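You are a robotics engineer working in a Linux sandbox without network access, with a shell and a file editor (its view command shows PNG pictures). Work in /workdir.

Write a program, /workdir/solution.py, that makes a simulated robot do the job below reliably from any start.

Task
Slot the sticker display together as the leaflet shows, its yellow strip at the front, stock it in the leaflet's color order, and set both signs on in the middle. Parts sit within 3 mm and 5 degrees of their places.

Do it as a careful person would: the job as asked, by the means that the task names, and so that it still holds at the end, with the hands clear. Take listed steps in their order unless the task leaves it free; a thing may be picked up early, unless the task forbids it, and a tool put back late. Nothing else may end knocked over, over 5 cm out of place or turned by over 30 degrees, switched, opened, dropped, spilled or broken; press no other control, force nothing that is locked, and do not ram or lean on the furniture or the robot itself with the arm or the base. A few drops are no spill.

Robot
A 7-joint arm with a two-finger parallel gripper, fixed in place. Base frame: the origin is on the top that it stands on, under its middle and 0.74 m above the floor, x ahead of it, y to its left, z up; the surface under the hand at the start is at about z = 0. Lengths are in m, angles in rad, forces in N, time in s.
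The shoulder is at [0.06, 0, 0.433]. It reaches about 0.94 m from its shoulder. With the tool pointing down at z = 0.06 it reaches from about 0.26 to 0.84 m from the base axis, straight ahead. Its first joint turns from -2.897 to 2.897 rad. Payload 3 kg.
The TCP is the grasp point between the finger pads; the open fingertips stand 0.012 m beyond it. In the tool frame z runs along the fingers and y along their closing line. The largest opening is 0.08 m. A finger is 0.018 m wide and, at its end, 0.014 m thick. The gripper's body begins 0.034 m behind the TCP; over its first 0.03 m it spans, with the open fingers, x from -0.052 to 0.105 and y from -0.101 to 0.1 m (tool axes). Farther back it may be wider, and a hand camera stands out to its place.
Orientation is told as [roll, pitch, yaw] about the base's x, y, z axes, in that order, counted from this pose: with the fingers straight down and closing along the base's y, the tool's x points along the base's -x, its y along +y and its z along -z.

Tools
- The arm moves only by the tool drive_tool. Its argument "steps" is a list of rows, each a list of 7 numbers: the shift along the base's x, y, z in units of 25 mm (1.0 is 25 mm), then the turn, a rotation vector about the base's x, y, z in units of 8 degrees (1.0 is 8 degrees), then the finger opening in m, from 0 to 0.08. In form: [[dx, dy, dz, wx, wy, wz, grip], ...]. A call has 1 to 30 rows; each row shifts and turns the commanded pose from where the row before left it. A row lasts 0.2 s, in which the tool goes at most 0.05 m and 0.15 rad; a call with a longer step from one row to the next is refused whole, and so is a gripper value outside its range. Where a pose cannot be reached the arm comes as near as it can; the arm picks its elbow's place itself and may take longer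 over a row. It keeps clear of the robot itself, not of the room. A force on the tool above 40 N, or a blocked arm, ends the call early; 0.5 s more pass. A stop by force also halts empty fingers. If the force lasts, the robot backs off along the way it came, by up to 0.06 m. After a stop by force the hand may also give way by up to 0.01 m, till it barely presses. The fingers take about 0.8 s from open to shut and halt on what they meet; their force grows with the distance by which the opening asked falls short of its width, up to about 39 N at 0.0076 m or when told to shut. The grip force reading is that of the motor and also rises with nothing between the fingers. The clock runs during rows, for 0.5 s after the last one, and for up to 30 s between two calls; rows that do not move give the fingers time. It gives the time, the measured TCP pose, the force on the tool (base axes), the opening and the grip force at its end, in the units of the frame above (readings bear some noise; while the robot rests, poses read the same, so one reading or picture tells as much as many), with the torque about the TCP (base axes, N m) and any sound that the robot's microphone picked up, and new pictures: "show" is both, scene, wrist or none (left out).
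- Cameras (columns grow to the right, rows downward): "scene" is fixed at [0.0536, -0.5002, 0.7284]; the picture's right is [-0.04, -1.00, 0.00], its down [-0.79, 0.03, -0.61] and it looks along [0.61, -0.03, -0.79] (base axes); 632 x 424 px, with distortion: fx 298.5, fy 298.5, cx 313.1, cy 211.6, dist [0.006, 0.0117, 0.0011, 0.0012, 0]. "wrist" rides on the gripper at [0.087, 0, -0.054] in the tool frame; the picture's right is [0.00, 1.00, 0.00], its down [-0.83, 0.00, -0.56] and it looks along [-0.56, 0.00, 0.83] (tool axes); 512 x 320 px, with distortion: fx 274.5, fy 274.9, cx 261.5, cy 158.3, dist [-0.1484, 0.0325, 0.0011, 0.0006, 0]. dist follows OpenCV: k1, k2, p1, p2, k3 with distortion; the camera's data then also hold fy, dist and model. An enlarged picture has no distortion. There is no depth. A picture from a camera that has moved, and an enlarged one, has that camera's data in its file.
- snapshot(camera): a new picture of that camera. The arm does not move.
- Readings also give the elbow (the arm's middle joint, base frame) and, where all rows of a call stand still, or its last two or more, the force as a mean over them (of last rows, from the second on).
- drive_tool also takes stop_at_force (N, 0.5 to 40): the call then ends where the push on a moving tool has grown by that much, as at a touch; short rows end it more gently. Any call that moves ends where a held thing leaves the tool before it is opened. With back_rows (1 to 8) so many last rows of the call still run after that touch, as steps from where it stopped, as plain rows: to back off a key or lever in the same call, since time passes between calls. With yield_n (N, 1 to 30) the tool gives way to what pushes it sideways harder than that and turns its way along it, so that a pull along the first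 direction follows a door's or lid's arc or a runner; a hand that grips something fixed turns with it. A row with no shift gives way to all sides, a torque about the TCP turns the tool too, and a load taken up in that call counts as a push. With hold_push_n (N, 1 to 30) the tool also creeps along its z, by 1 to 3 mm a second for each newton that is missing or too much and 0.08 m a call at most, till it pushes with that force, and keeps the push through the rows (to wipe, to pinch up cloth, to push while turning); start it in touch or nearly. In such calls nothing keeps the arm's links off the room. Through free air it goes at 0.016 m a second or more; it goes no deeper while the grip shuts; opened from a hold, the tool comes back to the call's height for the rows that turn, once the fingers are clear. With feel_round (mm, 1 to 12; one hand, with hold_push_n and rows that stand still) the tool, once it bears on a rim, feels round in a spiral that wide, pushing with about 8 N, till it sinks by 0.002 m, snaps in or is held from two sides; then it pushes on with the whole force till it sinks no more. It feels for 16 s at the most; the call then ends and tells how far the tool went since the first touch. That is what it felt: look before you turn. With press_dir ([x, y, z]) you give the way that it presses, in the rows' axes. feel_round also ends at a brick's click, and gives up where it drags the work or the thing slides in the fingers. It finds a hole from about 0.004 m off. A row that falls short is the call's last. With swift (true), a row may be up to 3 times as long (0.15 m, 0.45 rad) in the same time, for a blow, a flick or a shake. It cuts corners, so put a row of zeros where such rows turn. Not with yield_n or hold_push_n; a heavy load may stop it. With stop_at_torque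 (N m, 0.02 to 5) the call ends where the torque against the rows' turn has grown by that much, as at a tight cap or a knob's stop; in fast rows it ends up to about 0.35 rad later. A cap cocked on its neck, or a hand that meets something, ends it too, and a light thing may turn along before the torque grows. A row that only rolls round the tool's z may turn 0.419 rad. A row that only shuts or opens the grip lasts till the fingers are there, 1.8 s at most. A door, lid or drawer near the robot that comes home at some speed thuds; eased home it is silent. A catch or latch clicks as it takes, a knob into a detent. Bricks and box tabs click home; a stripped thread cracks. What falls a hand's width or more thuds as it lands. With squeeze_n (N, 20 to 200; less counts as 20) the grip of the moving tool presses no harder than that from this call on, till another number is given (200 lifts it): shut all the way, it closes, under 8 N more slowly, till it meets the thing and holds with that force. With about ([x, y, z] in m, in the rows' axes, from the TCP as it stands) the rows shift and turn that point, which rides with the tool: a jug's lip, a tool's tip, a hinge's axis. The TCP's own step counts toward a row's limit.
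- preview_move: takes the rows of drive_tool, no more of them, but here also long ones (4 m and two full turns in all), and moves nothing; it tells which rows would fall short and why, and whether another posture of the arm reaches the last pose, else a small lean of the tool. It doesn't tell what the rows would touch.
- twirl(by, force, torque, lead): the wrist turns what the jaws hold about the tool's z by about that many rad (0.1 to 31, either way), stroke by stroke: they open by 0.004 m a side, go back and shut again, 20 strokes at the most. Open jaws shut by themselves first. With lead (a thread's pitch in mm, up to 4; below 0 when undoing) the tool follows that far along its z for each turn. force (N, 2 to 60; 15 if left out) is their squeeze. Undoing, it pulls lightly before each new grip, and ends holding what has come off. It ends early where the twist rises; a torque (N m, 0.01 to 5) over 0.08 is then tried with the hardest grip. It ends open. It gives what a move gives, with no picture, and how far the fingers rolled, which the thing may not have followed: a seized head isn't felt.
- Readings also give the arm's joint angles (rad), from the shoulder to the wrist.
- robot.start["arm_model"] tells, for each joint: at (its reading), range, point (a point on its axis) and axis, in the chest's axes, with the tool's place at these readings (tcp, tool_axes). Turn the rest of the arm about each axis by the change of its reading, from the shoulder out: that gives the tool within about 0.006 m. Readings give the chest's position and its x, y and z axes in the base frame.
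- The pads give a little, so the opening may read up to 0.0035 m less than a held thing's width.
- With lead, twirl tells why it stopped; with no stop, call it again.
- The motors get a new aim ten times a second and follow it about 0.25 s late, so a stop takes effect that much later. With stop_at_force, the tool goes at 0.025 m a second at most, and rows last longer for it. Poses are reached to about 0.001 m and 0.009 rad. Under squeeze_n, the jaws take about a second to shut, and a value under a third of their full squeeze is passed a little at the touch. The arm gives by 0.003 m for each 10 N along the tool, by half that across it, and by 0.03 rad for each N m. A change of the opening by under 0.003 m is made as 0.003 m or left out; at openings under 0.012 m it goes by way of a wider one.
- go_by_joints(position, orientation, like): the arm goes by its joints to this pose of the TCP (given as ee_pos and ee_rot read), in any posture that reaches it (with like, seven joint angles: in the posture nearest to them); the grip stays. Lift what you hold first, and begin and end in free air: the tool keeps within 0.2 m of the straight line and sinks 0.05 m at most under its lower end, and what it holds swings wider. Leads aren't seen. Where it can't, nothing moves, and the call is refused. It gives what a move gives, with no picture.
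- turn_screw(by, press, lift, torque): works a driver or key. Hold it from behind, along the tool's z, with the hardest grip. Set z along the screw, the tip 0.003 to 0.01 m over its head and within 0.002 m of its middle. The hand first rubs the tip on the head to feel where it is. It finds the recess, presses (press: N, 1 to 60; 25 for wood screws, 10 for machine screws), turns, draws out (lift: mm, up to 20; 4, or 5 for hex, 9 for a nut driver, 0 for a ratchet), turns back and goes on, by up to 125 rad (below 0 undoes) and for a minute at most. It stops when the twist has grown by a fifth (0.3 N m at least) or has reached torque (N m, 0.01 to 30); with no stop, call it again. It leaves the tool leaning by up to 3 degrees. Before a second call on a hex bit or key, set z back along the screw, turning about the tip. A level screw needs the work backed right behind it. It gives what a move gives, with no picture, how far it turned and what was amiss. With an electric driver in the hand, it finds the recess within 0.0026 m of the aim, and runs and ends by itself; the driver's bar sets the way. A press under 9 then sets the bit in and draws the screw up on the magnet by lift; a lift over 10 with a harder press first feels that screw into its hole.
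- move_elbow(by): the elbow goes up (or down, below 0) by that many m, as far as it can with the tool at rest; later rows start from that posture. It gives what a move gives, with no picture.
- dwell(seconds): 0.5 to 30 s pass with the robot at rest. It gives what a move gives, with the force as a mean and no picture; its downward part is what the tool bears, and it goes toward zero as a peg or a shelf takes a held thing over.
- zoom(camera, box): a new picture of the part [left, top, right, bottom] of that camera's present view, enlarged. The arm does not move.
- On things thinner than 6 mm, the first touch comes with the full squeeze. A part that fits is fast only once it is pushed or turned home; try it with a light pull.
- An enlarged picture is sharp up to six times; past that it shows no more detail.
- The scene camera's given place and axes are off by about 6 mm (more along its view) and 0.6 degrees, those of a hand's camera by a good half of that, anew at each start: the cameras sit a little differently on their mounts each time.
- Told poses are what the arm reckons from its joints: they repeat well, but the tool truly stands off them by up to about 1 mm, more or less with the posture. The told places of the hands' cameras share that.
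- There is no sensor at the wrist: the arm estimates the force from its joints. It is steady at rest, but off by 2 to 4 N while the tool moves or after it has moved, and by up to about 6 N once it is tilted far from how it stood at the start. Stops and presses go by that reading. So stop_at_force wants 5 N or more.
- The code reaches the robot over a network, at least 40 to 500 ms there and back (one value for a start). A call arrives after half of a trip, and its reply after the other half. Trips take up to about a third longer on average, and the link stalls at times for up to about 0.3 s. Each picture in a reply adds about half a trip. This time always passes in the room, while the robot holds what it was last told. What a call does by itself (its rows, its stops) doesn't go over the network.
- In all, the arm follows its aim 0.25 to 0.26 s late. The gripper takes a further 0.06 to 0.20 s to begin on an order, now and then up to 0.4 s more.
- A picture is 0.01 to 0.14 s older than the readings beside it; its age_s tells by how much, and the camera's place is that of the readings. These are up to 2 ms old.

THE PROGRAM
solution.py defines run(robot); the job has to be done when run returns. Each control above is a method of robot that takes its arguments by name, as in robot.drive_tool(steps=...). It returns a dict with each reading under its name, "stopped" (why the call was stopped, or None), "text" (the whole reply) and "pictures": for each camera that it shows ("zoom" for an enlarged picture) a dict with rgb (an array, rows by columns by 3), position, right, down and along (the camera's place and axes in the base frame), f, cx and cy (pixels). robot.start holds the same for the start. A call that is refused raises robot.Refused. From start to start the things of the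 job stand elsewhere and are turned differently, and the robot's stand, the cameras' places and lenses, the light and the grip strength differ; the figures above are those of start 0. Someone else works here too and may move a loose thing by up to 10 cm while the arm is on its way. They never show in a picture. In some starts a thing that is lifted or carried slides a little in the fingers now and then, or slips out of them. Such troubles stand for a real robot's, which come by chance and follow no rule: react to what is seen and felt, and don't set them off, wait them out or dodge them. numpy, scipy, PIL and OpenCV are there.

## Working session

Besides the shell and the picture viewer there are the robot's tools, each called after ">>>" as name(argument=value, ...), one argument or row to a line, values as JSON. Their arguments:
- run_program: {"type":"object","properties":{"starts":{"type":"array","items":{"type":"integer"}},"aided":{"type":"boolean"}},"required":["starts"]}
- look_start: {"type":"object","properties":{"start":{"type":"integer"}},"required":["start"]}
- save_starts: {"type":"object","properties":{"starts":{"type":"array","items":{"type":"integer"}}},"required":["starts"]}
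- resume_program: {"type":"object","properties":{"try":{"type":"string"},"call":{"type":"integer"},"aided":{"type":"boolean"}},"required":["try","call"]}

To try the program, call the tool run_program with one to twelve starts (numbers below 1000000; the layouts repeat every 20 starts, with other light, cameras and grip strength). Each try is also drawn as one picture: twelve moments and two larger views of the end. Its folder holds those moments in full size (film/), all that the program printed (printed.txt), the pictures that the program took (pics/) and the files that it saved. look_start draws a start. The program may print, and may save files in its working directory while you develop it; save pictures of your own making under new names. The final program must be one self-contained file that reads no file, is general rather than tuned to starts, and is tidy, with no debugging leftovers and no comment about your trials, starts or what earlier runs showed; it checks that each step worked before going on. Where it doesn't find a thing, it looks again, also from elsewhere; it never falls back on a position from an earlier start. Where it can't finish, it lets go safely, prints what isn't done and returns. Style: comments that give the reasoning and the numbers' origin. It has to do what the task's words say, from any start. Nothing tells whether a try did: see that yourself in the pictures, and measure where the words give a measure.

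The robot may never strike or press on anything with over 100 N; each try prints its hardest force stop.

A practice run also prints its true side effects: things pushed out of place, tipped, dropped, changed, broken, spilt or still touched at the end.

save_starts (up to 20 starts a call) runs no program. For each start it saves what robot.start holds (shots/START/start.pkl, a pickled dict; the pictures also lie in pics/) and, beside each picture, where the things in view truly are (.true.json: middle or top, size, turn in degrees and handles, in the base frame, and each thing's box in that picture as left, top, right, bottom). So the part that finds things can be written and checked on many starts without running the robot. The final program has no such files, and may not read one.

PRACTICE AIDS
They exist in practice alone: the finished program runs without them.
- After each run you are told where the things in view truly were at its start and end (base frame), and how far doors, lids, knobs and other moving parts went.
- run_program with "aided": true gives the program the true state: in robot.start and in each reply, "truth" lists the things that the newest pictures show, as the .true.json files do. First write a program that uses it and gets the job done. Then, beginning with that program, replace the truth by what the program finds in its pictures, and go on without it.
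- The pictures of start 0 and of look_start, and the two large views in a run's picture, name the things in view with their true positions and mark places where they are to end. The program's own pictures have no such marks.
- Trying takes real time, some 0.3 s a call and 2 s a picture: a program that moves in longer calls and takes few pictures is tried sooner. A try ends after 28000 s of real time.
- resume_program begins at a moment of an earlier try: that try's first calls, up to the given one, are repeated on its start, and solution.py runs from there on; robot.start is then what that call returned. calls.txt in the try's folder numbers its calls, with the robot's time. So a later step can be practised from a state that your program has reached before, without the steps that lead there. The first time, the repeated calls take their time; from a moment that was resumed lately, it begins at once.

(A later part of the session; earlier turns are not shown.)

```bash
cd /workdir && wc -l src/*.py dev/*.py && cat src/00* 2>/dev/null
```

```text
   260 src/10_geometry.py
   109 src/20_kit.py
   368 src/30_vision.py
   193 src/40_arm.py
   141 src/45_parts.py
   351 src/50_bench.py
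   438 src/60_job.py
    87 dev/dims.py
    35 dev/ex1.py
    27 dev/ex2.py
    27 dev/ex3.py
     6 dev/gains.py
   180 dev/geom_old.py
   137 dev/hooks.py
    48 dev/lib0.py
    12 dev/mont.py
    49 dev/off.py
    40 dev/replay.py
    32 dev/samples.py
    16 dev/slides.py
    34 dev/util.py
    12 dev/vis.py
  2602 total
```

```bash
cd /workdir && cat src/10_geometry.py src/20_kit.py
```

```text
import collections
import contextlib
import functools
import itertools

import cv2
import numpy as np
from scipy.ndimage import distance_transform_edt
from scipy.optimize import linear_sum_assignment
from scipy.spatial import ConvexHull
from scipy.spatial.transform import Rotation

MM = 0.001
DEG = np.pi / 180
EX, EY, EZ = np.eye(3)


# ----------------------------------------------------------------------------
# Frames: 4 x 4 matrices, metres
# ----------------------------------------------------------------------------

def frame(origin=(0, 0, 0), axes=None):
    T = np.eye(4)
    T[:3, 3] = origin
    if axes is not None:
        T[:3, :3] = axes
    return T


def shift(x=0.0, y=0.0, z=0.0):
    return frame((x, y, z))


def turn(axis, angle):
    return frame(axes=Rotation.from_rotvec(np.asarray(axis, float) * angle).as_matrix())


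def twist(six):
    """The frame for a shift (three numbers) and a rotation vector (three more); or many at once."""
    six = np.array(six, float)
    T = np.zeros(six.shape[:-1] + (4, 4))
    T[..., :3, :3] = Rotation.from_rotvec(six[..., 3:].reshape(-1, 3)).as_matrix().reshape(T[..., :3, :3].shape)
    T[..., :3, 3], T[..., 3, 3] = six[..., :3], 1
    return T


def untwist(T):
    return np.r_[T[:3, 3], Rotation.from_matrix(T[:3, :3]).as_rotvec()]


def inverse(T):
    # Not by the transpose: with that, rounding errors would treble at each refit of a pose.
    return np.linalg.inv(T)


def apply(T, points):
    return np.asarray(points, float) @ T[:3, :3].T + T[:3, 3]


def unit(v):
    v = np.asarray(v, float)
    return v / np.maximum(np.linalg.norm(v, axis=-1, keepdims=True), 1e-12)


def heading(v):
    return np.arctan2(v[1], v[0])


def apart(A, B):
    """Distance and angle between two frames."""
    six = untwist(inverse(A) @ B)
    return np.linalg.norm(six[:3]), np.linalg.norm(six[3:])


def between(A, B, share):
    """The frame that share of the way from A to B, on a straight line and the short way round."""
    spin = Rotation.from_matrix(B[:3, :3] @ A[:3, :3].T).as_rotvec()
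    return frame(A[:3, 3] + share * (B[:3, 3] - A[:3, 3]),
                 Rotation.from_rotvec(share * spin).as_matrix() @ A[:3, :3])


def corners_of(low, high):
    return np.array(list(itertools.product(*zip(low, high))), float)


def distance_to_blocks(points, blocks):
    """From the nearest point to the nearest block (low and high corner); zero if one lies inside."""
    outside = np.maximum(0, np.maximum(blocks[:, None, 0] - points, points - blocks[:, None, 1]))
    return np.sqrt((outside ** 2).sum(2).min())


def scatter(count, dimensions):
    """Evenly spread points in the unit square or cube (an additive recurrence: no grid, no clumps)."""
    root = 2.0
    for _ in range(20):
        root = (1 + root) ** (1 / (dimensions + 1))
    return (0.5 + np.outer(np.arange(count), root ** -np.arange(1, dimensions + 1.0))) % 1


class Shape:
    """A rigid thing in its own frame, built in millimetres and kept in metres.

    It has four descriptions: points along its edges and coloured specks on its faces (both
    are matched with pictures), convex solids (they hide what is behind them) and points on
    its skin (for clearances).
    """

    def __init__(self, colour, speck_area=4.0):
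        self.colour = colour
        self.speck_area = speck_area
        self.edge_step = 0.4 * speck_area ** 0.5
        # One row per edge point: place, direction, the normals of the two faces that meet
        # there, and the way to the brighter side where that is known.
        self.edges = np.zeros((0, 5, 3))
        self.specks = np.zeros((0, 2, 3))     # place and normal
        self.paints = np.zeros(0, "U8")       # each speck's colour
        self.solids = []
        self.skin = np.zeros((0, 3))
        self.vertices = np.zeros((0, 3))

    def edge(self, a, b, normal, other, bright=(0, 0, 0)):
        count = max(1, int(np.linalg.norm(b - a) / self.edge_step))
        rows = np.empty((count, 5, 3))
        rows[:, 0] = (a + np.outer((np.arange(count) + 0.5) / count, b - a)) * MM
        rows[:, 1:] = [unit(b - a), normal, other, bright]
        self.edges = np.concatenate([self.edges, rows])

    @staticmethod
    def within(outline, normal, points):
        flat = np.delete(np.eye(3), np.argmax(abs(normal)), axis=1)
        polygon = (outline @ flat).astype(np.float32)
        return np.array([cv2.pointPolygonTest(polygon, tuple(p), False) >= 0 for p in points @ flat], bool)

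    def face(self, outline, normal):
        outline = np.array(outline)
        u = unit(outline[1] - outline[0]) if len(outline) == 4 else np.eye(3)[np.argmin(abs(normal))]
        axes = np.array([u, np.cross(normal, u)])
        flat = (outline - outline[0]) @ axes.T
        size = np.ptp(flat, axis=0)
        points = outline[0] + (flat.min(0) + size * scatter(round(size.prod() / self.speck_area), 2)) @ axes
        points = points[self.within(outline, normal, points)]
        rows = np.stack([points * MM, np.tile(normal, (len(points), 1))], 1)
        self.specks = np.concatenate([self.specks, rows])
        self.paints = np.append(self.paints, [self.colour] * len(points))

    def solid(self, vertices):
        vertices, step = np.array(vertices, float), 2 * self.speck_area ** 0.5
        hull = ConvexHull(vertices)
        self.solids.append(np.unique(np.round(hull.equations, 6), axis=0) * [1, 1, 1, MM])
        self.vertices = np.concatenate([self.vertices, vertices * MM])
        points = [self.skin / MM, vertices]
        for triangle in vertices[hull.simplices]:
            a, b, c = min(itertools.permutations(triangle), key=lambda t: np.linalg.norm(t[2] - t[1]))
            for s in np.linspace(0, 1, int(np.linalg.norm(b - a) / step) + 2):
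                p, q = a + s * (b - a), a + s * (c - a)
                points.append(np.linspace(p, q, int(np.linalg.norm(q - p) / step) + 2))
        points = np.concatenate(points)
        _, first = np.unique(np.round(points / (0.7 * step)), axis=0, return_index=True)
        self.skin = np.concatenate([points[first], vertices]) * MM
        return self

    def prism(self, outline, low, high, axis):
        """Edges and faces of an anticlockwise outline drawn out along x (0), y (1) or z (2)."""
        u, v = np.delete(np.eye(3), axis, axis=0)
        w = np.eye(3)[axis]
        points = [a * u + b * v for a, b in outline]
        steps = [np.subtract(q, p) for p, q in zip(outline, outline[1:] + outline[:1])]
        normals = [unit(d[1] * u - d[0] * v) for d in steps]
        for i, p in enumerate(points):
            q = points[(i + 1) % len(points)]
            self.face([p + low * w, q + low * w, q + high * w, p + high * w], normals[i])
            self.edge(p + low * w, q + low * w, normals[i], -w)
            self.edge(p + high * w, q + high * w, normals[i], w)
            if normals[i] @ normals[i - 1] < 0.9:
                self.edge(p + low * w, p + high * w, normals[i], normals[i - 1])
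        self.face([p + low * w for p in points], -w)
        self.face([p + high * w for p in points], w)
        return self

    def block(self, low, high):
        (x0, y0, z0), (x1, y1, z1) = low, high
        return self.prism([(x0, y0), (x1, y0), (x1, y1), (x0, y1)], z0, z1, 2).solid(corners_of(low, high))

    def plate(self, lower, upper, thickness):
        """A sheet in the x-z plane between two profiles, both given from left to right."""
        self.prism(lower + upper[::-1], -thickness / 2, thickness / 2, 1)
        cuts = sorted({x for x, _ in lower + upper})
        for x0, x1 in zip(cuts, cuts[1:]):
            self.solid([(x, y, np.interp(x + nudge, *zip(*profile)))
                        for x, nudge in ((x0, 1e-6), (x1, -1e-6)) for profile in (lower, upper)
                        for y in (-thickness / 2, thickness / 2)])
        return self

    def mark(self, outline, normal, colour, brightness=0):
        """Print or a hole on a face. No colour: any will do. Its rim counts as an edge where the
        inside is known to be brighter (1) or darker (-1) than the outside."""
        outline = np.array(outline, float)
        on = np.nonzero((self.specks[:, 1] @ normal > 0.9)
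                        & (abs((self.specks[:, 0] / MM - outline[0]) @ normal) < 0.5))[0]
        self.paints[on[self.within(outline, normal, self.specks[on, 0] / MM)]] = colour
        for a, b in zip(outline, np.roll(outline, -1, axis=0)) if brightness else ():
            inward = np.cross(normal, unit(b - a))
            self.edge(a, b, normal, normal, brightness * inward * np.sign(inward @ (outline.mean(0) - a)))
        return self

    def colours(self):
        return [self.colour] + sorted(set(self.paints) - {self.colour, ""})

    def probes(self):
        return Probes(self)

    def corners(self):
        return corners_of(self.vertices.min(0), self.vertices.max(0))

    @property
    def size(self):
        return np.ptp(self.vertices, axis=0)

    @property
    def middle(self):
        return self.corners.mean(0)


class Probes:
    """Places at which a picture is asked about a shape: the specks, which should show their
    colour, and a halo 2 mm outside the edges, which should not where an edge is the outline."""

    def __init__(self, shape):
        specks, paints = shape.specks[shape.paints != ""], shape.paints[shape.paints != ""]
        halo = shape.edges[:, 0] + 2 * MM * unit(shape.edges[:, 2] + shape.edges[:, 3])
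        hull = ConvexHull(shape.vertices).equations
        outer = ((halo @ hull[:, :3].T + hull[:, 3]).max(1) > MM) & ~shape.edges[:, 4].any(1)
        self.place = np.r_[specks[:, 0], halo[outer]].astype(np.float32)
        self.normals = [np.r_[specks[:, 1], shape.edges[outer, k]].astype(np.float32) for k in (2, 3)]
        self.paint = np.r_[[shape.colours.index(paint) for paint in paints], [0] * outer.sum()]
        self.sign = np.r_[[1] * len(specks), [-1] * outer.sum()].astype(np.float32)
        # The halo counts as a band 3 mm wide.
        self.area = np.where(self.sign > 0, shape.speck_area, 3 * shape.edge_step).astype(np.float32) * MM ** 2

    def cover(self, eyes, pick=slice(None)):
        """The area that each probe stands for, as seen from each eye."""
        place = self.place[pick]
        first, second = (eyes @ n[pick].T - (place * n[pick]).sum(1) for n in self.normals)
        distance = np.sqrt((eyes ** 2).sum(1)[:, None] - 2 * eyes @ place.T + (place ** 2).sum(1))
        return self.area[pick] * np.where(self.sign[pick] > 0, np.maximum(first, 0) / distance, first * second < 0)


def oblong(centre, length, width, u=EX, v=EY):
    return [np.array(centre) + i * length / 2 * u + j * width / 2 * v
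            for i, j in ((-1, -1), (1, -1), (1, 1), (-1, 1))]


def circle(centre, radius, u=EX, v=EY, count=20):
    return [np.array(centre) + radius * (np.cos(a) * u + np.sin(a) * v)
            for a in np.arange(count) * 2 * np.pi / count]


# ----------------------------------------------------------------------------
# The kit. All sizes (mm) were measured in enlarged pictures of its parts.
# A part's frame sits under its middle, x along it, z up. The display's frame sits on the
# middle of the base's top, x to the right and y to the back as seen from the yellow strip.
# ----------------------------------------------------------------------------

# Brown is sought before orange: it may pass for orange, but not the other way round.
BOX_COLOURS = ("red", "brown", "orange", "yellow", "green", "teal", "blue", "purple", "pink")
MAT_HEIGHT = 9
BASE_HEIGHT = 18
SIDE_X = 74.55                                # the two slots
SLOT_DEPTH = 8
PEG_Y = (-2.5, 22.0)                          # low step, high step
PEG_HEIGHT = 9
RAIL_Y = (-36.75, -12.25, 12.25, 36.75)       # the sides' notches; the last takes the back panel
RISE = 24                                     # from one tier to the next
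BOX_PITCH = 47


def base_shape():
    shape = Shape("wood", 9.0).block((-100, -68, -BASE_HEIGHT), (100, 68, 0))
    for x in (-SIDE_X, SIDE_X):
        shape.mark(oblong((x, 0, 0), 7.3, 101.1), EZ, "", -1)
    shape.mark(oblong((0, -59.55, 0.4), 150.1, 10.9), EZ, "", -1)
    return shape.mark(oblong((0, -59.55, 0.4), 146.9, 7.8), EZ, "yellow", 1)


def step_shape(height):
    shape = Shape("wood").block((-70.75, -11.85, 0), (70.75, 11.85, height))
    for x in (-45, 45):
        shape.mark(circle((x, 0, 0), 3.5), -EZ, "", -1).mark(circle((x, 0, height), 3.5), EZ, "", -1)
    return shape


def side_shape():
    upper = []
    for tier, x in enumerate(RAIL_Y):
        top, floor = 30 + RISE * tier, 19 + RISE * tier if tier < 3 else 79
        upper += [(x - 8, top)] if tier else [(-50, top - 3), (-47, top)]
        upper += [(x - 4.4, top), (x - 2.9, top - 1.5), (x - 2.9, floor), (x + 2.9, floor), (x + 2.9, top - 1.5)]
    upper += [(x + 4.4, top), (47, top), (50, top - 3)]
    return Shape("mint").plate([(-50, 2), (-48, 0), (48, 0), (50, 2)], upper, 6)


def rail_shape(height):
    half = [(69.6, 0), (71.1, 1.5), (71.1, height / 2), (77.9, height / 2), (77.9, 1.5), (79.4, 0),
            (86.5, 0), (89.5, 3)]
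    upper = [(-89.5, height - 3), (-86.5, height), (86.5, height), (89.5, height - 3)]
    return Shape("white").plate([(-x, z) for x, z in half[::-1]] + half, upper, 5)


def holder_shape(length):
    """The two bars between which a side or a rail stands on the mat."""
    shape = Shape("wood").solid(corners_of((-length / 2, 3.4, 0), (length / 2, 10, 10)))
    return shape.solid(corners_of((-length / 2, -10, 0), (length / 2, -3.4, 10)))


def box_shape(colour):
    shape = Shape(colour).block((-23, -8.5, 0), (23, 8.5, 64))
    for normal in (EY, -EY):
        # The white ring lies nearer the top, so it tells which end is up.
        shape.mark(circle(8.5 * normal + 41 * EZ, 17.5, EX, EZ), normal, "white", 1)
        shape.mark(circle(8.5 * normal + 41 * EZ, 11.5, EX, EZ), normal, "")
        shape.mark(oblong(8.5 * normal + 12 * EZ, 38, 8, EX, EZ), normal, "")
    return shape


def sign_shape(colour, leg, width, height, picture):
    """A board 3 mm thick on a forked foot."""
    shape = Shape(colour, width / 36).block((-width / 2, -1.5, leg + 3), (width / 2, 1.5, height))
    shape.prism([(-4.1, 0), (-2.9, 0), (-2.9, leg), (2.9, leg), (2.9, 0), (4.1, 0), (4.1, leg + 3), (-4.1, leg + 3)],
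                -15, 15, 0)
    for y0, y1, z0 in ((-4.1, -2.9, 0), (2.9, 4.1, 0), (-2.9, 2.9, leg)):
        shape.solid(corners_of((-15, y0, z0), (15, y1, leg + 3)))
    for normal in (EY, -EY):
        shape.mark(oblong(1.5 * normal + picture[0] * EZ, *picture[1:], EX, EZ), normal, "")
    return shape


PLAN_MIDDLE = np.array([151, 0, 44.7])    # the leaflet's view from above: where it is, and its scale
PLAN_SCALE = 0.45


def leaflet_shape():
    """An A3 sheet, with twelve drawings in three rows; it is read from its -y side."""
    shape = Shape("white", 36.0).block((-210, 0, 0), (210, 3, 297))
    for x, z in itertools.product((-151, -50, 50, 151), (45, 131, 217)):
        shape.mark(oblong((x, 0, z), 70, 54, EX, EZ), -EY, "")
    shape.mark(oblong(PLAN_MIDDLE, 200 * PLAN_SCALE, 136 * PLAN_SCALE, EX, EZ), -EY, "wood", -1)
    return shape.mark(oblong(PLAN_MIDDLE, 179 * PLAN_SCALE, 84 * PLAN_SCALE, EX, EZ), -EY, "")


def mat_shape():
    return Shape("mat", 100.0).block((-380, -180, -1), (380, 180, 0))


def table_shape():
    """The wood round the mat, in the mat's frame."""
    shape = Shape("wood", 1e5)
    for side in (-1, 1):
        shape.solid(corners_of((side * 378, -2000, -2), (side * 2000, 2000, -1)))
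        shape.solid(corners_of((-2000, side * 178, -2), (2000, side * 2000, -1)))
    return shape


def pedestal_shape():
    """The robot's own slab and column, in the base frame."""
    shape = Shape("black", 25.0).solid(corners_of((-215, -135, 0), (150, 225, 103)))
    return shape.solid(corners_of((-110, -90, 103), (130, 90, 300)))
```

```bash
cd /workdir && cat src/30_vision.py
```

```text
# ----------------------------------------------------------------------------
# Seeing: colours give a thing's rough pose, its edges the exact one
# ----------------------------------------------------------------------------

# Each colour from deep shade to full light, as a camera of average gain shows it.
PALETTE = {
    "mat": ((26, 42, 61), (40, 57, 78), (62, 79, 103), (88, 108, 137)),
    "wood": ((47, 35, 6), (72, 57, 27), (121, 97, 61), (199, 163, 115)),
    "white": ((68, 66, 56), (89, 88, 78), (132, 130, 121), (205, 202, 190)),
    "mint": ((20, 48, 32), (38, 69, 55), (73, 102, 84), (122, 162, 142)),
    "amber": ((74, 52, 2), (115, 88, 8), (137, 105, 16), (180, 137, 30)),
    "red": ((46, 1, 1), (84, 5, 3), (127, 21, 14), (190, 43, 38)),
    "orange": ((79, 39, 1), (115, 59, 3), (165, 87, 13), (232, 123, 30)),
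    "yellow": ((84, 70, 1), (120, 100, 3), (165, 142, 16), (229, 192, 33)),
    "green": ((2, 42, 5), (6, 67, 17), (27, 99, 33), (57, 140, 66)),
    "teal": ((1, 44, 42), (2, 66, 66), (11, 100, 96), (28, 144, 138)),
    "blue": ((1, 16, 46), (2, 31, 74), (14, 54, 116), (43, 89, 170)),
    "purple": ((22, 2, 44), (43, 7, 68), (70, 30, 100), (110, 63, 151)),
    "pink": ((76, 23, 48), (106, 48, 74), (158, 88, 112), (233, 136, 169)),
    "brown": ((27, 9, 1), (46, 23, 3), (76, 40, 14), (108, 67, 39)),
}
LOOK_ALIKES = {"orange": "brown", "yellow": "amber", "amber": "yellow"}     # what may pass for each, in shade


def tint(rgb):
    """Two numbers for the hue and its strength, and the logarithm of the brightness."""
    r, g, b = np.moveaxis(np.asarray(rgb, np.float32) + 8, -1, 0)    # the offset calms grain in the dark
    total = r + g + b
    return np.stack([r - b, (2 * g - r - b) / 3 ** 0.5], -1) / total[..., None], np.log(total / 3)


def colour_misfit(rgb, colour, gain):
    """Squared distance from a colour of the palette, in units of its spread over light and shade."""
    hue, light = tint(rgb / gain)
    shades = np.concatenate([np.linspace(*pair, 4) for pair in itertools.pairwise(PALETTE[colour])])
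    hues, lights = tint(np.minimum(shades, 255 / gain))     # a bright camera cuts off the strongest channel
    expected = np.stack([np.interp(light, lights, h) for h in hues.T], -1)
    strength, way, miss = np.linalg.norm(expected, axis=-1), unit(expected), hue - expected
    grain = 0.9 / np.exp(light) / np.sqrt(gain.mean())
    along, across = (miss * way).sum(-1), miss[..., 0] * way[..., 1] - miss[..., 1] * way[..., 0]
    beyond = np.maximum(0, np.maximum(lights[0] - light, light - lights[-1]) - 0.12)
    return ((along / (0.02 + 0.1 * strength + grain)) ** 2 + (across / (0.008 + 0.035 * strength + grain)) ** 2
            + (beyond / 0.12) ** 2)


@functools.cache
def likeness_tables(gain):
    """How well each colour fits, beside the best one (0 to 1), for 64 levels of red, green and blue.
    The levels go by the square root, so they are finer in the dark."""
    rgb = (np.indices((64, 64, 64), np.float32).reshape(3, -1).T + 0.5) ** 2 / 16
    misfits = {colour: colour_misfit(rgb, colour, np.float32(gain)) for colour in PALETTE}
    best = np.minimum(np.min(list(misfits.values()), axis=0), 12)
    return {colour: (1 / (1 + np.exp(np.minimum(misfit - best - 3, 30)))).astype(np.float32)
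            for colour, misfit in misfits.items()}


class Thing:
    def __init__(self, name, shape, pose=None):
        self.name, self.shape, self.pose = name, shape, pose

    @property
    def middle(self):
        return apply(self.pose, self.shape.middle)

    def hit(self, eye, rays):
        """How far each ray from the eye goes till it enters the thing (infinity if it doesn't)."""
        eye, rays = apply(inverse(self.pose), eye), rays @ self.pose[:3, :3]

        def entry(planes, rays):
            # Shrunk a little, so that a solid does not hide its own edges.
            height, fall = planes[:, :3] @ eye + planes[:, 3] + 0.15 * MM, -planes[:, :3] @ rays.T + 1e-12
            cut = height[:, None] / fall
            first, last = np.where(fall > 0, cut, 0).max(0), np.where(fall < 0, cut, np.inf).min(0)
            return np.where(first < last, first, np.inf)

        low, high = self.shape.corners[[0, -1]]
        depth = entry(np.c_[np.r_[np.eye(3), -np.eye(3)], np.r_[-high, low]], rays)
        near = np.isfinite(depth)
        if near.any():
            depth[near] = np.min([entry(planes, rays[near]) for planes in self.shape.solids], axis=0)
        return depth


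class Camera:
    """What is learnt about a camera: how it sits off its told pose, and the gain of its red, green and blue."""

    def __init__(self):
        self.error = np.zeros(6)
        self.gain = np.ones(3)


class View:
    """An enlarged (so undistorted) picture."""

    def __init__(self, picture, camera, hand=None):
        self.camera, self.hand = camera, hand
        self.rgb = picture["rgb"].astype(np.float32)
        self.told = frame(picture["position"], Rotation.from_matrix(
            np.transpose([picture[key] for key in ("right", "down", "along")])).as_matrix())
        self.f, self.centre = picture["f"], np.array([picture["cx"], picture["cy"]])
        self.size = np.array(self.rgb.shape[1::-1])
        r, g, b = np.moveaxis((4 * np.sqrt(cv2.GaussianBlur(self.rgb, (0, 0), 0.6))).astype(np.int32), -1, 0)
        self.levels = (r * 64 + g) * 64 + b
        self.shadows = {}

    @property
    def pose(self):
        return self.told @ twist(self.camera.error)

    def likeness(self, colour):
        return likeness_tables(tuple(self.camera.gain))[colour][self.levels]

    def bluest(self):
        """The pixels of the largest blue patch. That is the mat, whatever the camera's gain."""
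        blue = -cv2.blur(tint(self.rgb)[0][..., 0], (5, 5))
        _, patches = cv2.connectedComponents((blue > max(0.01, 0.35 * np.quantile(blue, 0.98))).astype(np.uint8))
        return patches == 1 + np.bincount(patches.ravel(), minlength=2)[1:].argmax()

    def project(self, points):
        q = apply(inverse(self.pose), points)
        return q[..., :2] / np.maximum(q[..., 2:], 1e-3) * self.f + self.centre

    def shows(self, pixels, border=0):
        return ((pixels >= border) & (pixels <= self.size - 1 - border)).all(-1)

    def rays(self, pixels):
        return unit(np.c_[(pixels - self.centre) / self.f, np.ones(len(pixels))]) @ self.pose[:3, :3].T

    def on_level(self, pixels, z):
        """Where these pixels' rays come down to a height."""
        eye, rays = self.pose[:3, 3], self.rays(pixels)
        return eye + rays * ((z - eye[2]) / np.minimum(rays[:, 2], -1e-3))[:, None]

    def shadow(self, thing):
        """The distance to a thing at every other pixel, kept for as long as it stays put."""
        relative = inverse(self.pose) @ thing.pose
        if thing not in self.shadows or not np.array_equal(self.shadows[thing][0], relative):
            depth = np.full(self.size[::-1] // 2, np.inf, np.float32)
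            outline = self.project(apply(thing.pose, thing.shape.corners)) / 2
            if apply(relative, thing.shape.corners)[:, 2].min() < 0:    # it reaches behind the camera
                outline = np.array([(0, 0), self.size])
            x0, y0, x1, y1 = np.clip([outline.min(0), outline.max(0) + 1], 0, self.size // 2).astype(int).ravel()
            y, x = np.mgrid[y0:y1, x0:x1].reshape(2, -1)
            depth[y, x] = thing.hit(self.pose[:3, 3], self.rays(2 * np.c_[x, y] + 0.5))
            self.shadows[thing] = relative, depth
        return self.shadows[thing][1]


class Evidence:
    """What one view says for and against a shape at any pose, given the things known already."""

    def __init__(self, view, shape, others):
        self.view, self.shape = view, shape
        depth = np.full(view.size[::-1] // 2, 9.0, np.float32)
        taken = np.zeros(depth.shape, np.uint8)
        for other in others + ([view.hand] if view.hand else []):
            depth = np.minimum(depth, view.shadow(other))
            if {shape.colour, LOOK_ALIKES.get(shape.colour)} & set(other.shape.colours):
                taken |= np.isfinite(view.shadow(other))
        size, spread = tuple(view.size), np.ones((3, 3), np.uint8)
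        self.depth = cv2.resize(cv2.erode(depth, spread), size, interpolation=cv2.INTER_NEAREST)
        taken = cv2.resize(cv2.dilate(taken, spread), size, interpolation=cv2.INTER_NEAREST) > 0
        self.votes = np.array([2 * view.likeness(colour) - 1 for colour in shape.colours])
        # Colour that a known thing accounts for speaks neither for this one nor against it.
        self.votes[0][taken] = np.minimum(self.votes[0][taken], 0)

    def weigh(self, poses, count=160):
        """For each pose, in m^2: the votes' sum, the area that is seen, the area that faces the camera,
        and the area that is seen but says nothing."""
        view, probes = self.view, self.shape.probes
        relative = (inverse(view.pose) @ poses).astype(np.float32)
        eyes = -np.einsum("nij,ni->nj", relative[:, :3, :3], relative[:, :3, 3])
        # A few probes stand in for all, drawn by how much of the picture they take up.
        share = np.cumsum(probes.cover(eyes[::1 + len(eyes) // 8]).mean(0) + 0.02 * probes.area)
        pick = np.searchsorted(share, (np.arange(count) + 0.5) / count * share[-1])
        area = probes.cover(eyes, pick) * (share[-1] / count / np.diff(share, prepend=0)[pick])
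        x, y, z = (relative[:, :3, :3] @ probes.place[pick].T + relative[:, :3, 3:]).transpose(1, 0, 2)
        z = np.maximum(z, 1e-3)
        u, v = x / z * view.f + view.centre[0] + 0.5, y / z * view.f + view.centre[1] + 0.5
        shown = (u >= 0) & (u < view.size[0]) & (v >= 0) & (v < view.size[1])
        pixel = (v * shown).astype(np.int32) * view.size[0] + (u * shown).astype(np.int32)
        seen = area * (shown & (self.depth.take(pixel) > np.sqrt(x * x + y * y + z * z) - 3 * MM))
        votes = self.votes.take(pixel + probes.paint[pick] * self.depth.size) * probes.sign[pick]
        return np.array([(seen * votes).sum(1), seen.sum(1), area.sum(1), (seen * (votes == 0)).sum(1)])


def climb(evidence, poses, pivot, spread, rounds=12, tries=40):
    """Improves each pose by random steps, dropping the worst as it goes; returns the rest, best first.
    The spread is given along and about the pivot's axes."""
    rng = np.random.default_rng(0)
    for k in range(rounds):
        # Each step is of its own size and leaves some axes alone, or the weak axes would never settle.
        size = 0.88 ** k * 10 ** rng.uniform(-0.7, 0.2, (len(poses), tries, 1))
        steps = rng.normal(size=(len(poses), tries, 6)) * spread * size * (rng.random((len(poses), tries, 6)) < 0.45)
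        steps[:, 0] = 0
        trials = (poses @ pivot)[:, None] @ twist(steps) @ inverse(pivot)
        votes = sum(e.weigh(trials.reshape(-1, 4, 4))[0] for e in evidence).reshape(len(poses), tries)
        order = np.argsort(-votes.max(1))[:max(1, len(poses) * 4 // 5)]
        poses = trials[order, votes.argmax(1)[order]]
    return poses


def edge_offsets(view, thing, others, reach):
    """Looks across the thing's visible edges for the picture's own. Returns the edge points (base frame),
    the pixels by which each would move per metre, and the offsets found (nan where there is no edge)."""
    C = view.pose
    points, ways = apply(thing.pose, thing.shape.edges[:, 0]), thing.shape.edges[:, 1:] @ thing.pose[:3, :3].T
    rays = unit(points - C[:3, 3])
    facing = -np.einsum("nkj,nj->nk", ways[:, 1:3], rays)
    keep = np.nonzero(view.shows(view.project(points), 4) & (facing.max(1) > 0.08)
                      & (abs((ways[:, 0] * rays).sum(1)) < 0.97))[0]
    for other in {thing, view.hand, *others} - {None}:
        keep = keep[other.hit(C[:3, 3], rays[keep]) > np.linalg.norm(points[keep] - C[:3, 3], axis=1)]
    if not len(keep):
        return np.zeros((0, 3)), np.zeros((0, 3)), np.zeros(0)
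    points, ways, facing = points[keep], ways[keep], facing[keep]

    q, pixels = apply(inverse(C), points), view.project(points)
    motion = (C[:3, :2].T - q[:, :2, None] / q[:, 2:, None] * C[:3, 2]) * (view.f / q[:, 2:, None])
    along = unit(np.einsum("nij,nj->ni", motion, ways[:, 0]))
    across = along[:, ::-1] * [-1, 1]
    across *= np.where(np.einsum("ni,nij,nj->n", across, motion, ways[:, 1] + ways[:, 2]) < 0, -1, 1)[:, None]
    slope = np.einsum("ni,nij->nj", across, motion)     # on the outline it points outward

    def profile(image, offsets, aside=0):
        spots = (pixels + aside * along)[:, None] + offsets[:, None] * across[:, None]
        return cv2.remap(image, spots.astype(np.float32), None, cv2.INTER_LINEAR, borderMode=cv2.BORDER_REPLICATE)

    offsets = np.arange(-reach - 1.5, reach + 1.6, 0.5)
    rgb = sum(profile(view.rgb, offsets, aside) for aside in (-2, -1, 0, 1, 2)) / (5 * view.camera.gain)
    change = rgb[:, 4:] + rgb[:, 3:-1] - rgb[:, 1:-3] - rgb[:, :-4]
    strength, offsets = np.linalg.norm(change, axis=2), offsets[3:-3]
    strength[(slope * ways[:, 3]).sum(1)[:, None] * change.sum(2) < 0] = 0
    before, peak, after = strength[:, :-2], strength[:, 1:-1], strength[:, 2:]
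    merit = (peak > before) * (peak >= after) * (peak > 14) * np.sqrt(peak) * np.exp(-(offsets / reach) ** 2)
    # On the outline, the thing's colour lies inside and seldom outside; a fold has it on both sides.
    own = view.likeness(thing.shape.colour)
    inside, outside = profile(own, offsets - 2), profile(own, offsets + 2)
    merit *= 0.2 + np.where((facing.min(1) < 0.08)[:, None], inside * (1 - 0.7 * outside), np.maximum(inside, outside))
    best = np.arange(len(points)), merit.argmax(1)
    found = offsets[best[1]] + 0.25 * (after - before)[best] / np.maximum(2 * peak - before - after, 1e-6)[best]
    return points, slope, np.where(merit[best] > 0, found, np.nan)


def fit(group, views, others, pivot, spread, reaches=(4, 3, 2, 2), loose_camera=None, fingers=False):
    """Moves a group of things as one, till their edges lie on those in the views.

    The spread says how far it may be off, along and about the axes of the pivot (a frame in the base
    frame). With loose_camera (a spread, too) the camera's error is fitted along. Returns the share
    of the edge points that lie on an edge, and that share among the edges across the axis where it is least:
    a long thing that is off lengthwise still has most of its edges right.
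    """
    camera = views[0].camera
    poses, error = [thing.pose for thing in group], camera.error
    scale = np.r_[spread, np.zeros(6) if loose_camera is None else loose_camera] + 1e-9
    state = np.zeros(12)
    for reach in reaches:
        here, rows, misses = pivot @ twist(state[:6] * scale[:6]), [], []
        for view in views:
            for thing in group + ([view.hand] if fingers else []):
                points, slope, offsets = edge_offsets(view, thing, [t for t in group + others if t is not thing], reach)
                rows.append(np.hstack([sign * part @ T[:3, :3] for sign, T in ((thing in group, here), (-1, view.pose))
                                       for part in (slope, np.cross(points - T[:3, 3], slope))]) * scale)
                misses.append(offsets)
        J, miss = np.concatenate(rows), np.concatenate(misses)
        across, found = unit(J[:, :3] / scale[:3]) ** 2, np.isfinite(miss)
        J, miss = J[found], miss[found]
        step = np.zeros(12)
        for _ in range(6):
            # Neighbouring points err together, so each counts as if it were off by 2 pixels.
            weight = 0.25 / (1 + ((miss - J @ step) / max(0.4, reach / 5)) ** 2)
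            stiffness = J.T @ (J * weight[:, None]) + np.eye(12)
            step = np.linalg.solve(stiffness, J.T @ (weight * miss) - state)
        state += step
        found[found] = abs(miss - J @ step) < 0.8
        move = pivot @ twist(state[:6] * scale[:6]) @ inverse(pivot)
        for thing, pose in zip(group, poses):
            thing.pose = move @ pose
        if loose_camera is not None:
            camera.error = error + state[6:] * scale[6:]
    return found.sum() / max(len(found), 20), (found @ across / np.maximum(across.sum(0), 1)).min()


def agreement(thing, views, others):
    """How well the colours bear out a thing's pose (-1 to 1), and how many times over it is seen.
    Where it stands before something of its own colour, that counts half."""
    sums = np.array([Evidence(view, thing.shape, others).weigh(thing.pose[None], 400)[:, 0] for view in views])
    return (sums[:, 0] + 0.5 * sums[:, 3]).sum() / max(sums[:, 1].sum(), 1e-9), (sums[:, 1] / sums[:, 2]).sum()


Trial = collections.namedtuple("Trial", "score merit pose")


def refine(thing, views, others, pivot, near, far, hints=()):
    """Brings a pose up to date, and returns its merit (agreement plus share of edges). The pivot is in the
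    thing's frame. The pose should be right within the near spread. If the pictures leave a doubt, the hints (other
    poses) are tried, and colour leads the way over the far spread; but one view says little about depth, so
    such a find has to be clearly better."""
    def tried(pose, spread, handicap):
        thing.pose = pose
        share, weakest = fit([thing], views, others, pose @ pivot, spread, (6, 4, 3, 2) if handicap else (5, 3, 2, 2))
        merit = agreement(thing, views, others)[0] + share
        return Trial(merit + weakest - handicap if merit > 1.1 or not handicap else 0, merit, thing.pose)

    before = thing.pose
    trials = [tried(before, near, 0)]
    if trials[0].score < 2.3:
        evidence = [Evidence(view, thing.shape, others) for view in views]
        starts = [*hints, climb(evidence, before[None], pivot, np.array(far), 16)[0]]
        trials += [tried(pose, np.maximum(near, 0.4 * np.array(far)), 0.45) for pose in starts]
    _, merit, thing.pose = max(trials, key=lambda trial: trial.score)
    return merit


def guesses(evidence, stance, floor, slack, count):
    """Poses that lay some level edge of the shape along some bit of the outline of its colour."""
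    rng, shape = np.random.default_rng(0), evidence[0].shape
    places, ways = apply(stance, shape.edges[:, 0]), shape.edges[:, 1] @ stance[:3, :3].T
    level = np.nonzero((abs(ways[:, 2]) < 0.01) & ~shape.edges[:, 4].any(1))[0]
    outlines = []
    for e in evidence:
        patch = cv2.morphologyEx((e.votes[0] > 0.1).astype(np.uint8), cv2.MORPH_OPEN, np.ones((2, 2), np.uint8))
        lines = [c[:, 0] for c in cv2.findContours(patch, cv2.RETR_LIST, cv2.CHAIN_APPROX_NONE)[0] if len(c) > 24]
        chords = np.concatenate([np.c_[c, np.roll(c, 14, 0)] for c in lines] + [np.zeros((0, 4))]).reshape(-1, 2, 2)
        chords = chords[e.view.shows(chords, 2).all(1) & np.isfinite(floor(e.view.on_level(chords[:, 0], 0.03)))]
        outlines += [(e.view, chords)] if len(chords) else []
    poses = [np.zeros((0, 4, 4))]
    for view, chords in outlines:
        n = count // len(outlines)
        edge, chord = rng.choice(level, n), rng.choice(chords, n)
        underside = floor(view.on_level(chord[:, 0], 0.01 + places[edge, 2])) + rng.uniform(-slack, slack, n)
        a, b = (view.on_level(chord[:, k], np.nan_to_num(underside) + places[edge, 2]) for k in (0, 1))
        yaw = heading((b - a).T) - heading(ways[edge].T) + np.pi * rng.integers(2, size=n)
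        turned = twist(np.outer(yaw, [0, 0, 0, 0, 0, 1]))
        turned[:, :3, 3] = (a + b) / 2 - np.einsum("nij,nj->ni", turned[:, :3, :3], places[edge])
        poses.append(turned[abs(turned[:, 2, 3] - floor(turned[:, :3, 3])) <= slack] @ stance)
    return np.concatenate(poses)


def search(thing, views, others, stances, floor, slack=0.003, lean=0.0):
    """Looks for a thing that rests in one of these stances. floor(points) gives the height of its underside
    there, give or take the slack, and nan where it can't be. Returns (merit, pose) of the best find."""
    shape, finds = thing.shape, [(0.0, None)]
    evidence = [Evidence(view, shape, others) for view in views]
    for stance in stances if views else ():
        poses = guesses(evidence, stance, floor, slack, 3000)
        votes = sum(e.weigh(poses, 64)[0] for e in evidence) if len(poses) else np.zeros(0)
        order = np.argsort(-votes)
        poses = poses[order[votes[order] > 0.5 * votes.max(initial=0)]]
        x, y, _ = np.ptp(apply(stance, shape.corners), axis=0)
        spread = np.r_[0.003 + 0.05 * x, 0.003 + 0.05 * y, 0.001, lean, 0, 0.008 / max(x, y)]
        # Colour alone may favour a look-alike, so the three best places each get to show their edges.
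        for _ in range(3):
            if not len(poses) or max(merit for merit, _ in finds) > 1.5:
                break
            offsets = apply(stance @ inverse(poses[0]), poses[:, :3, :3] @ shape.middle + poses[:, :3, 3])
            here = (abs(offsets[:, :2]) < 0.015 + 0.25 * np.array([x, y])).all(1)
            watching = [e for e in evidence if e.weigh(poses[:1], 32)[1].any()]
            if watching:
                pose = climb(watching, poses[here][:10], inverse(stance), spread)[0]
                trial, showing = Thing(thing.name, shape, pose), [e.view for e in watching]
                share, _ = fit([trial], showing, others, pose @ inverse(stance), [0.003, 0.003, slack, lean + 0.004, 0.004, 0.05])
                sums = np.array([e.weigh(trial.pose[None], 400)[:, 0] for e in watching])
                lowest = apply(trial.pose, shape.corners)[:, 2].min()
                if (sums[:, 1] / sums[:, 2]).sum() > 0.4 and abs(lowest - floor(trial.middle)) < 2.3 * slack:
                    finds.append((sums[:, 0].sum() / sums[:, 1].sum() + share, trial.pose))
            poses = poses[~here]
    return max(finds, key=lambda find: find[0])
```

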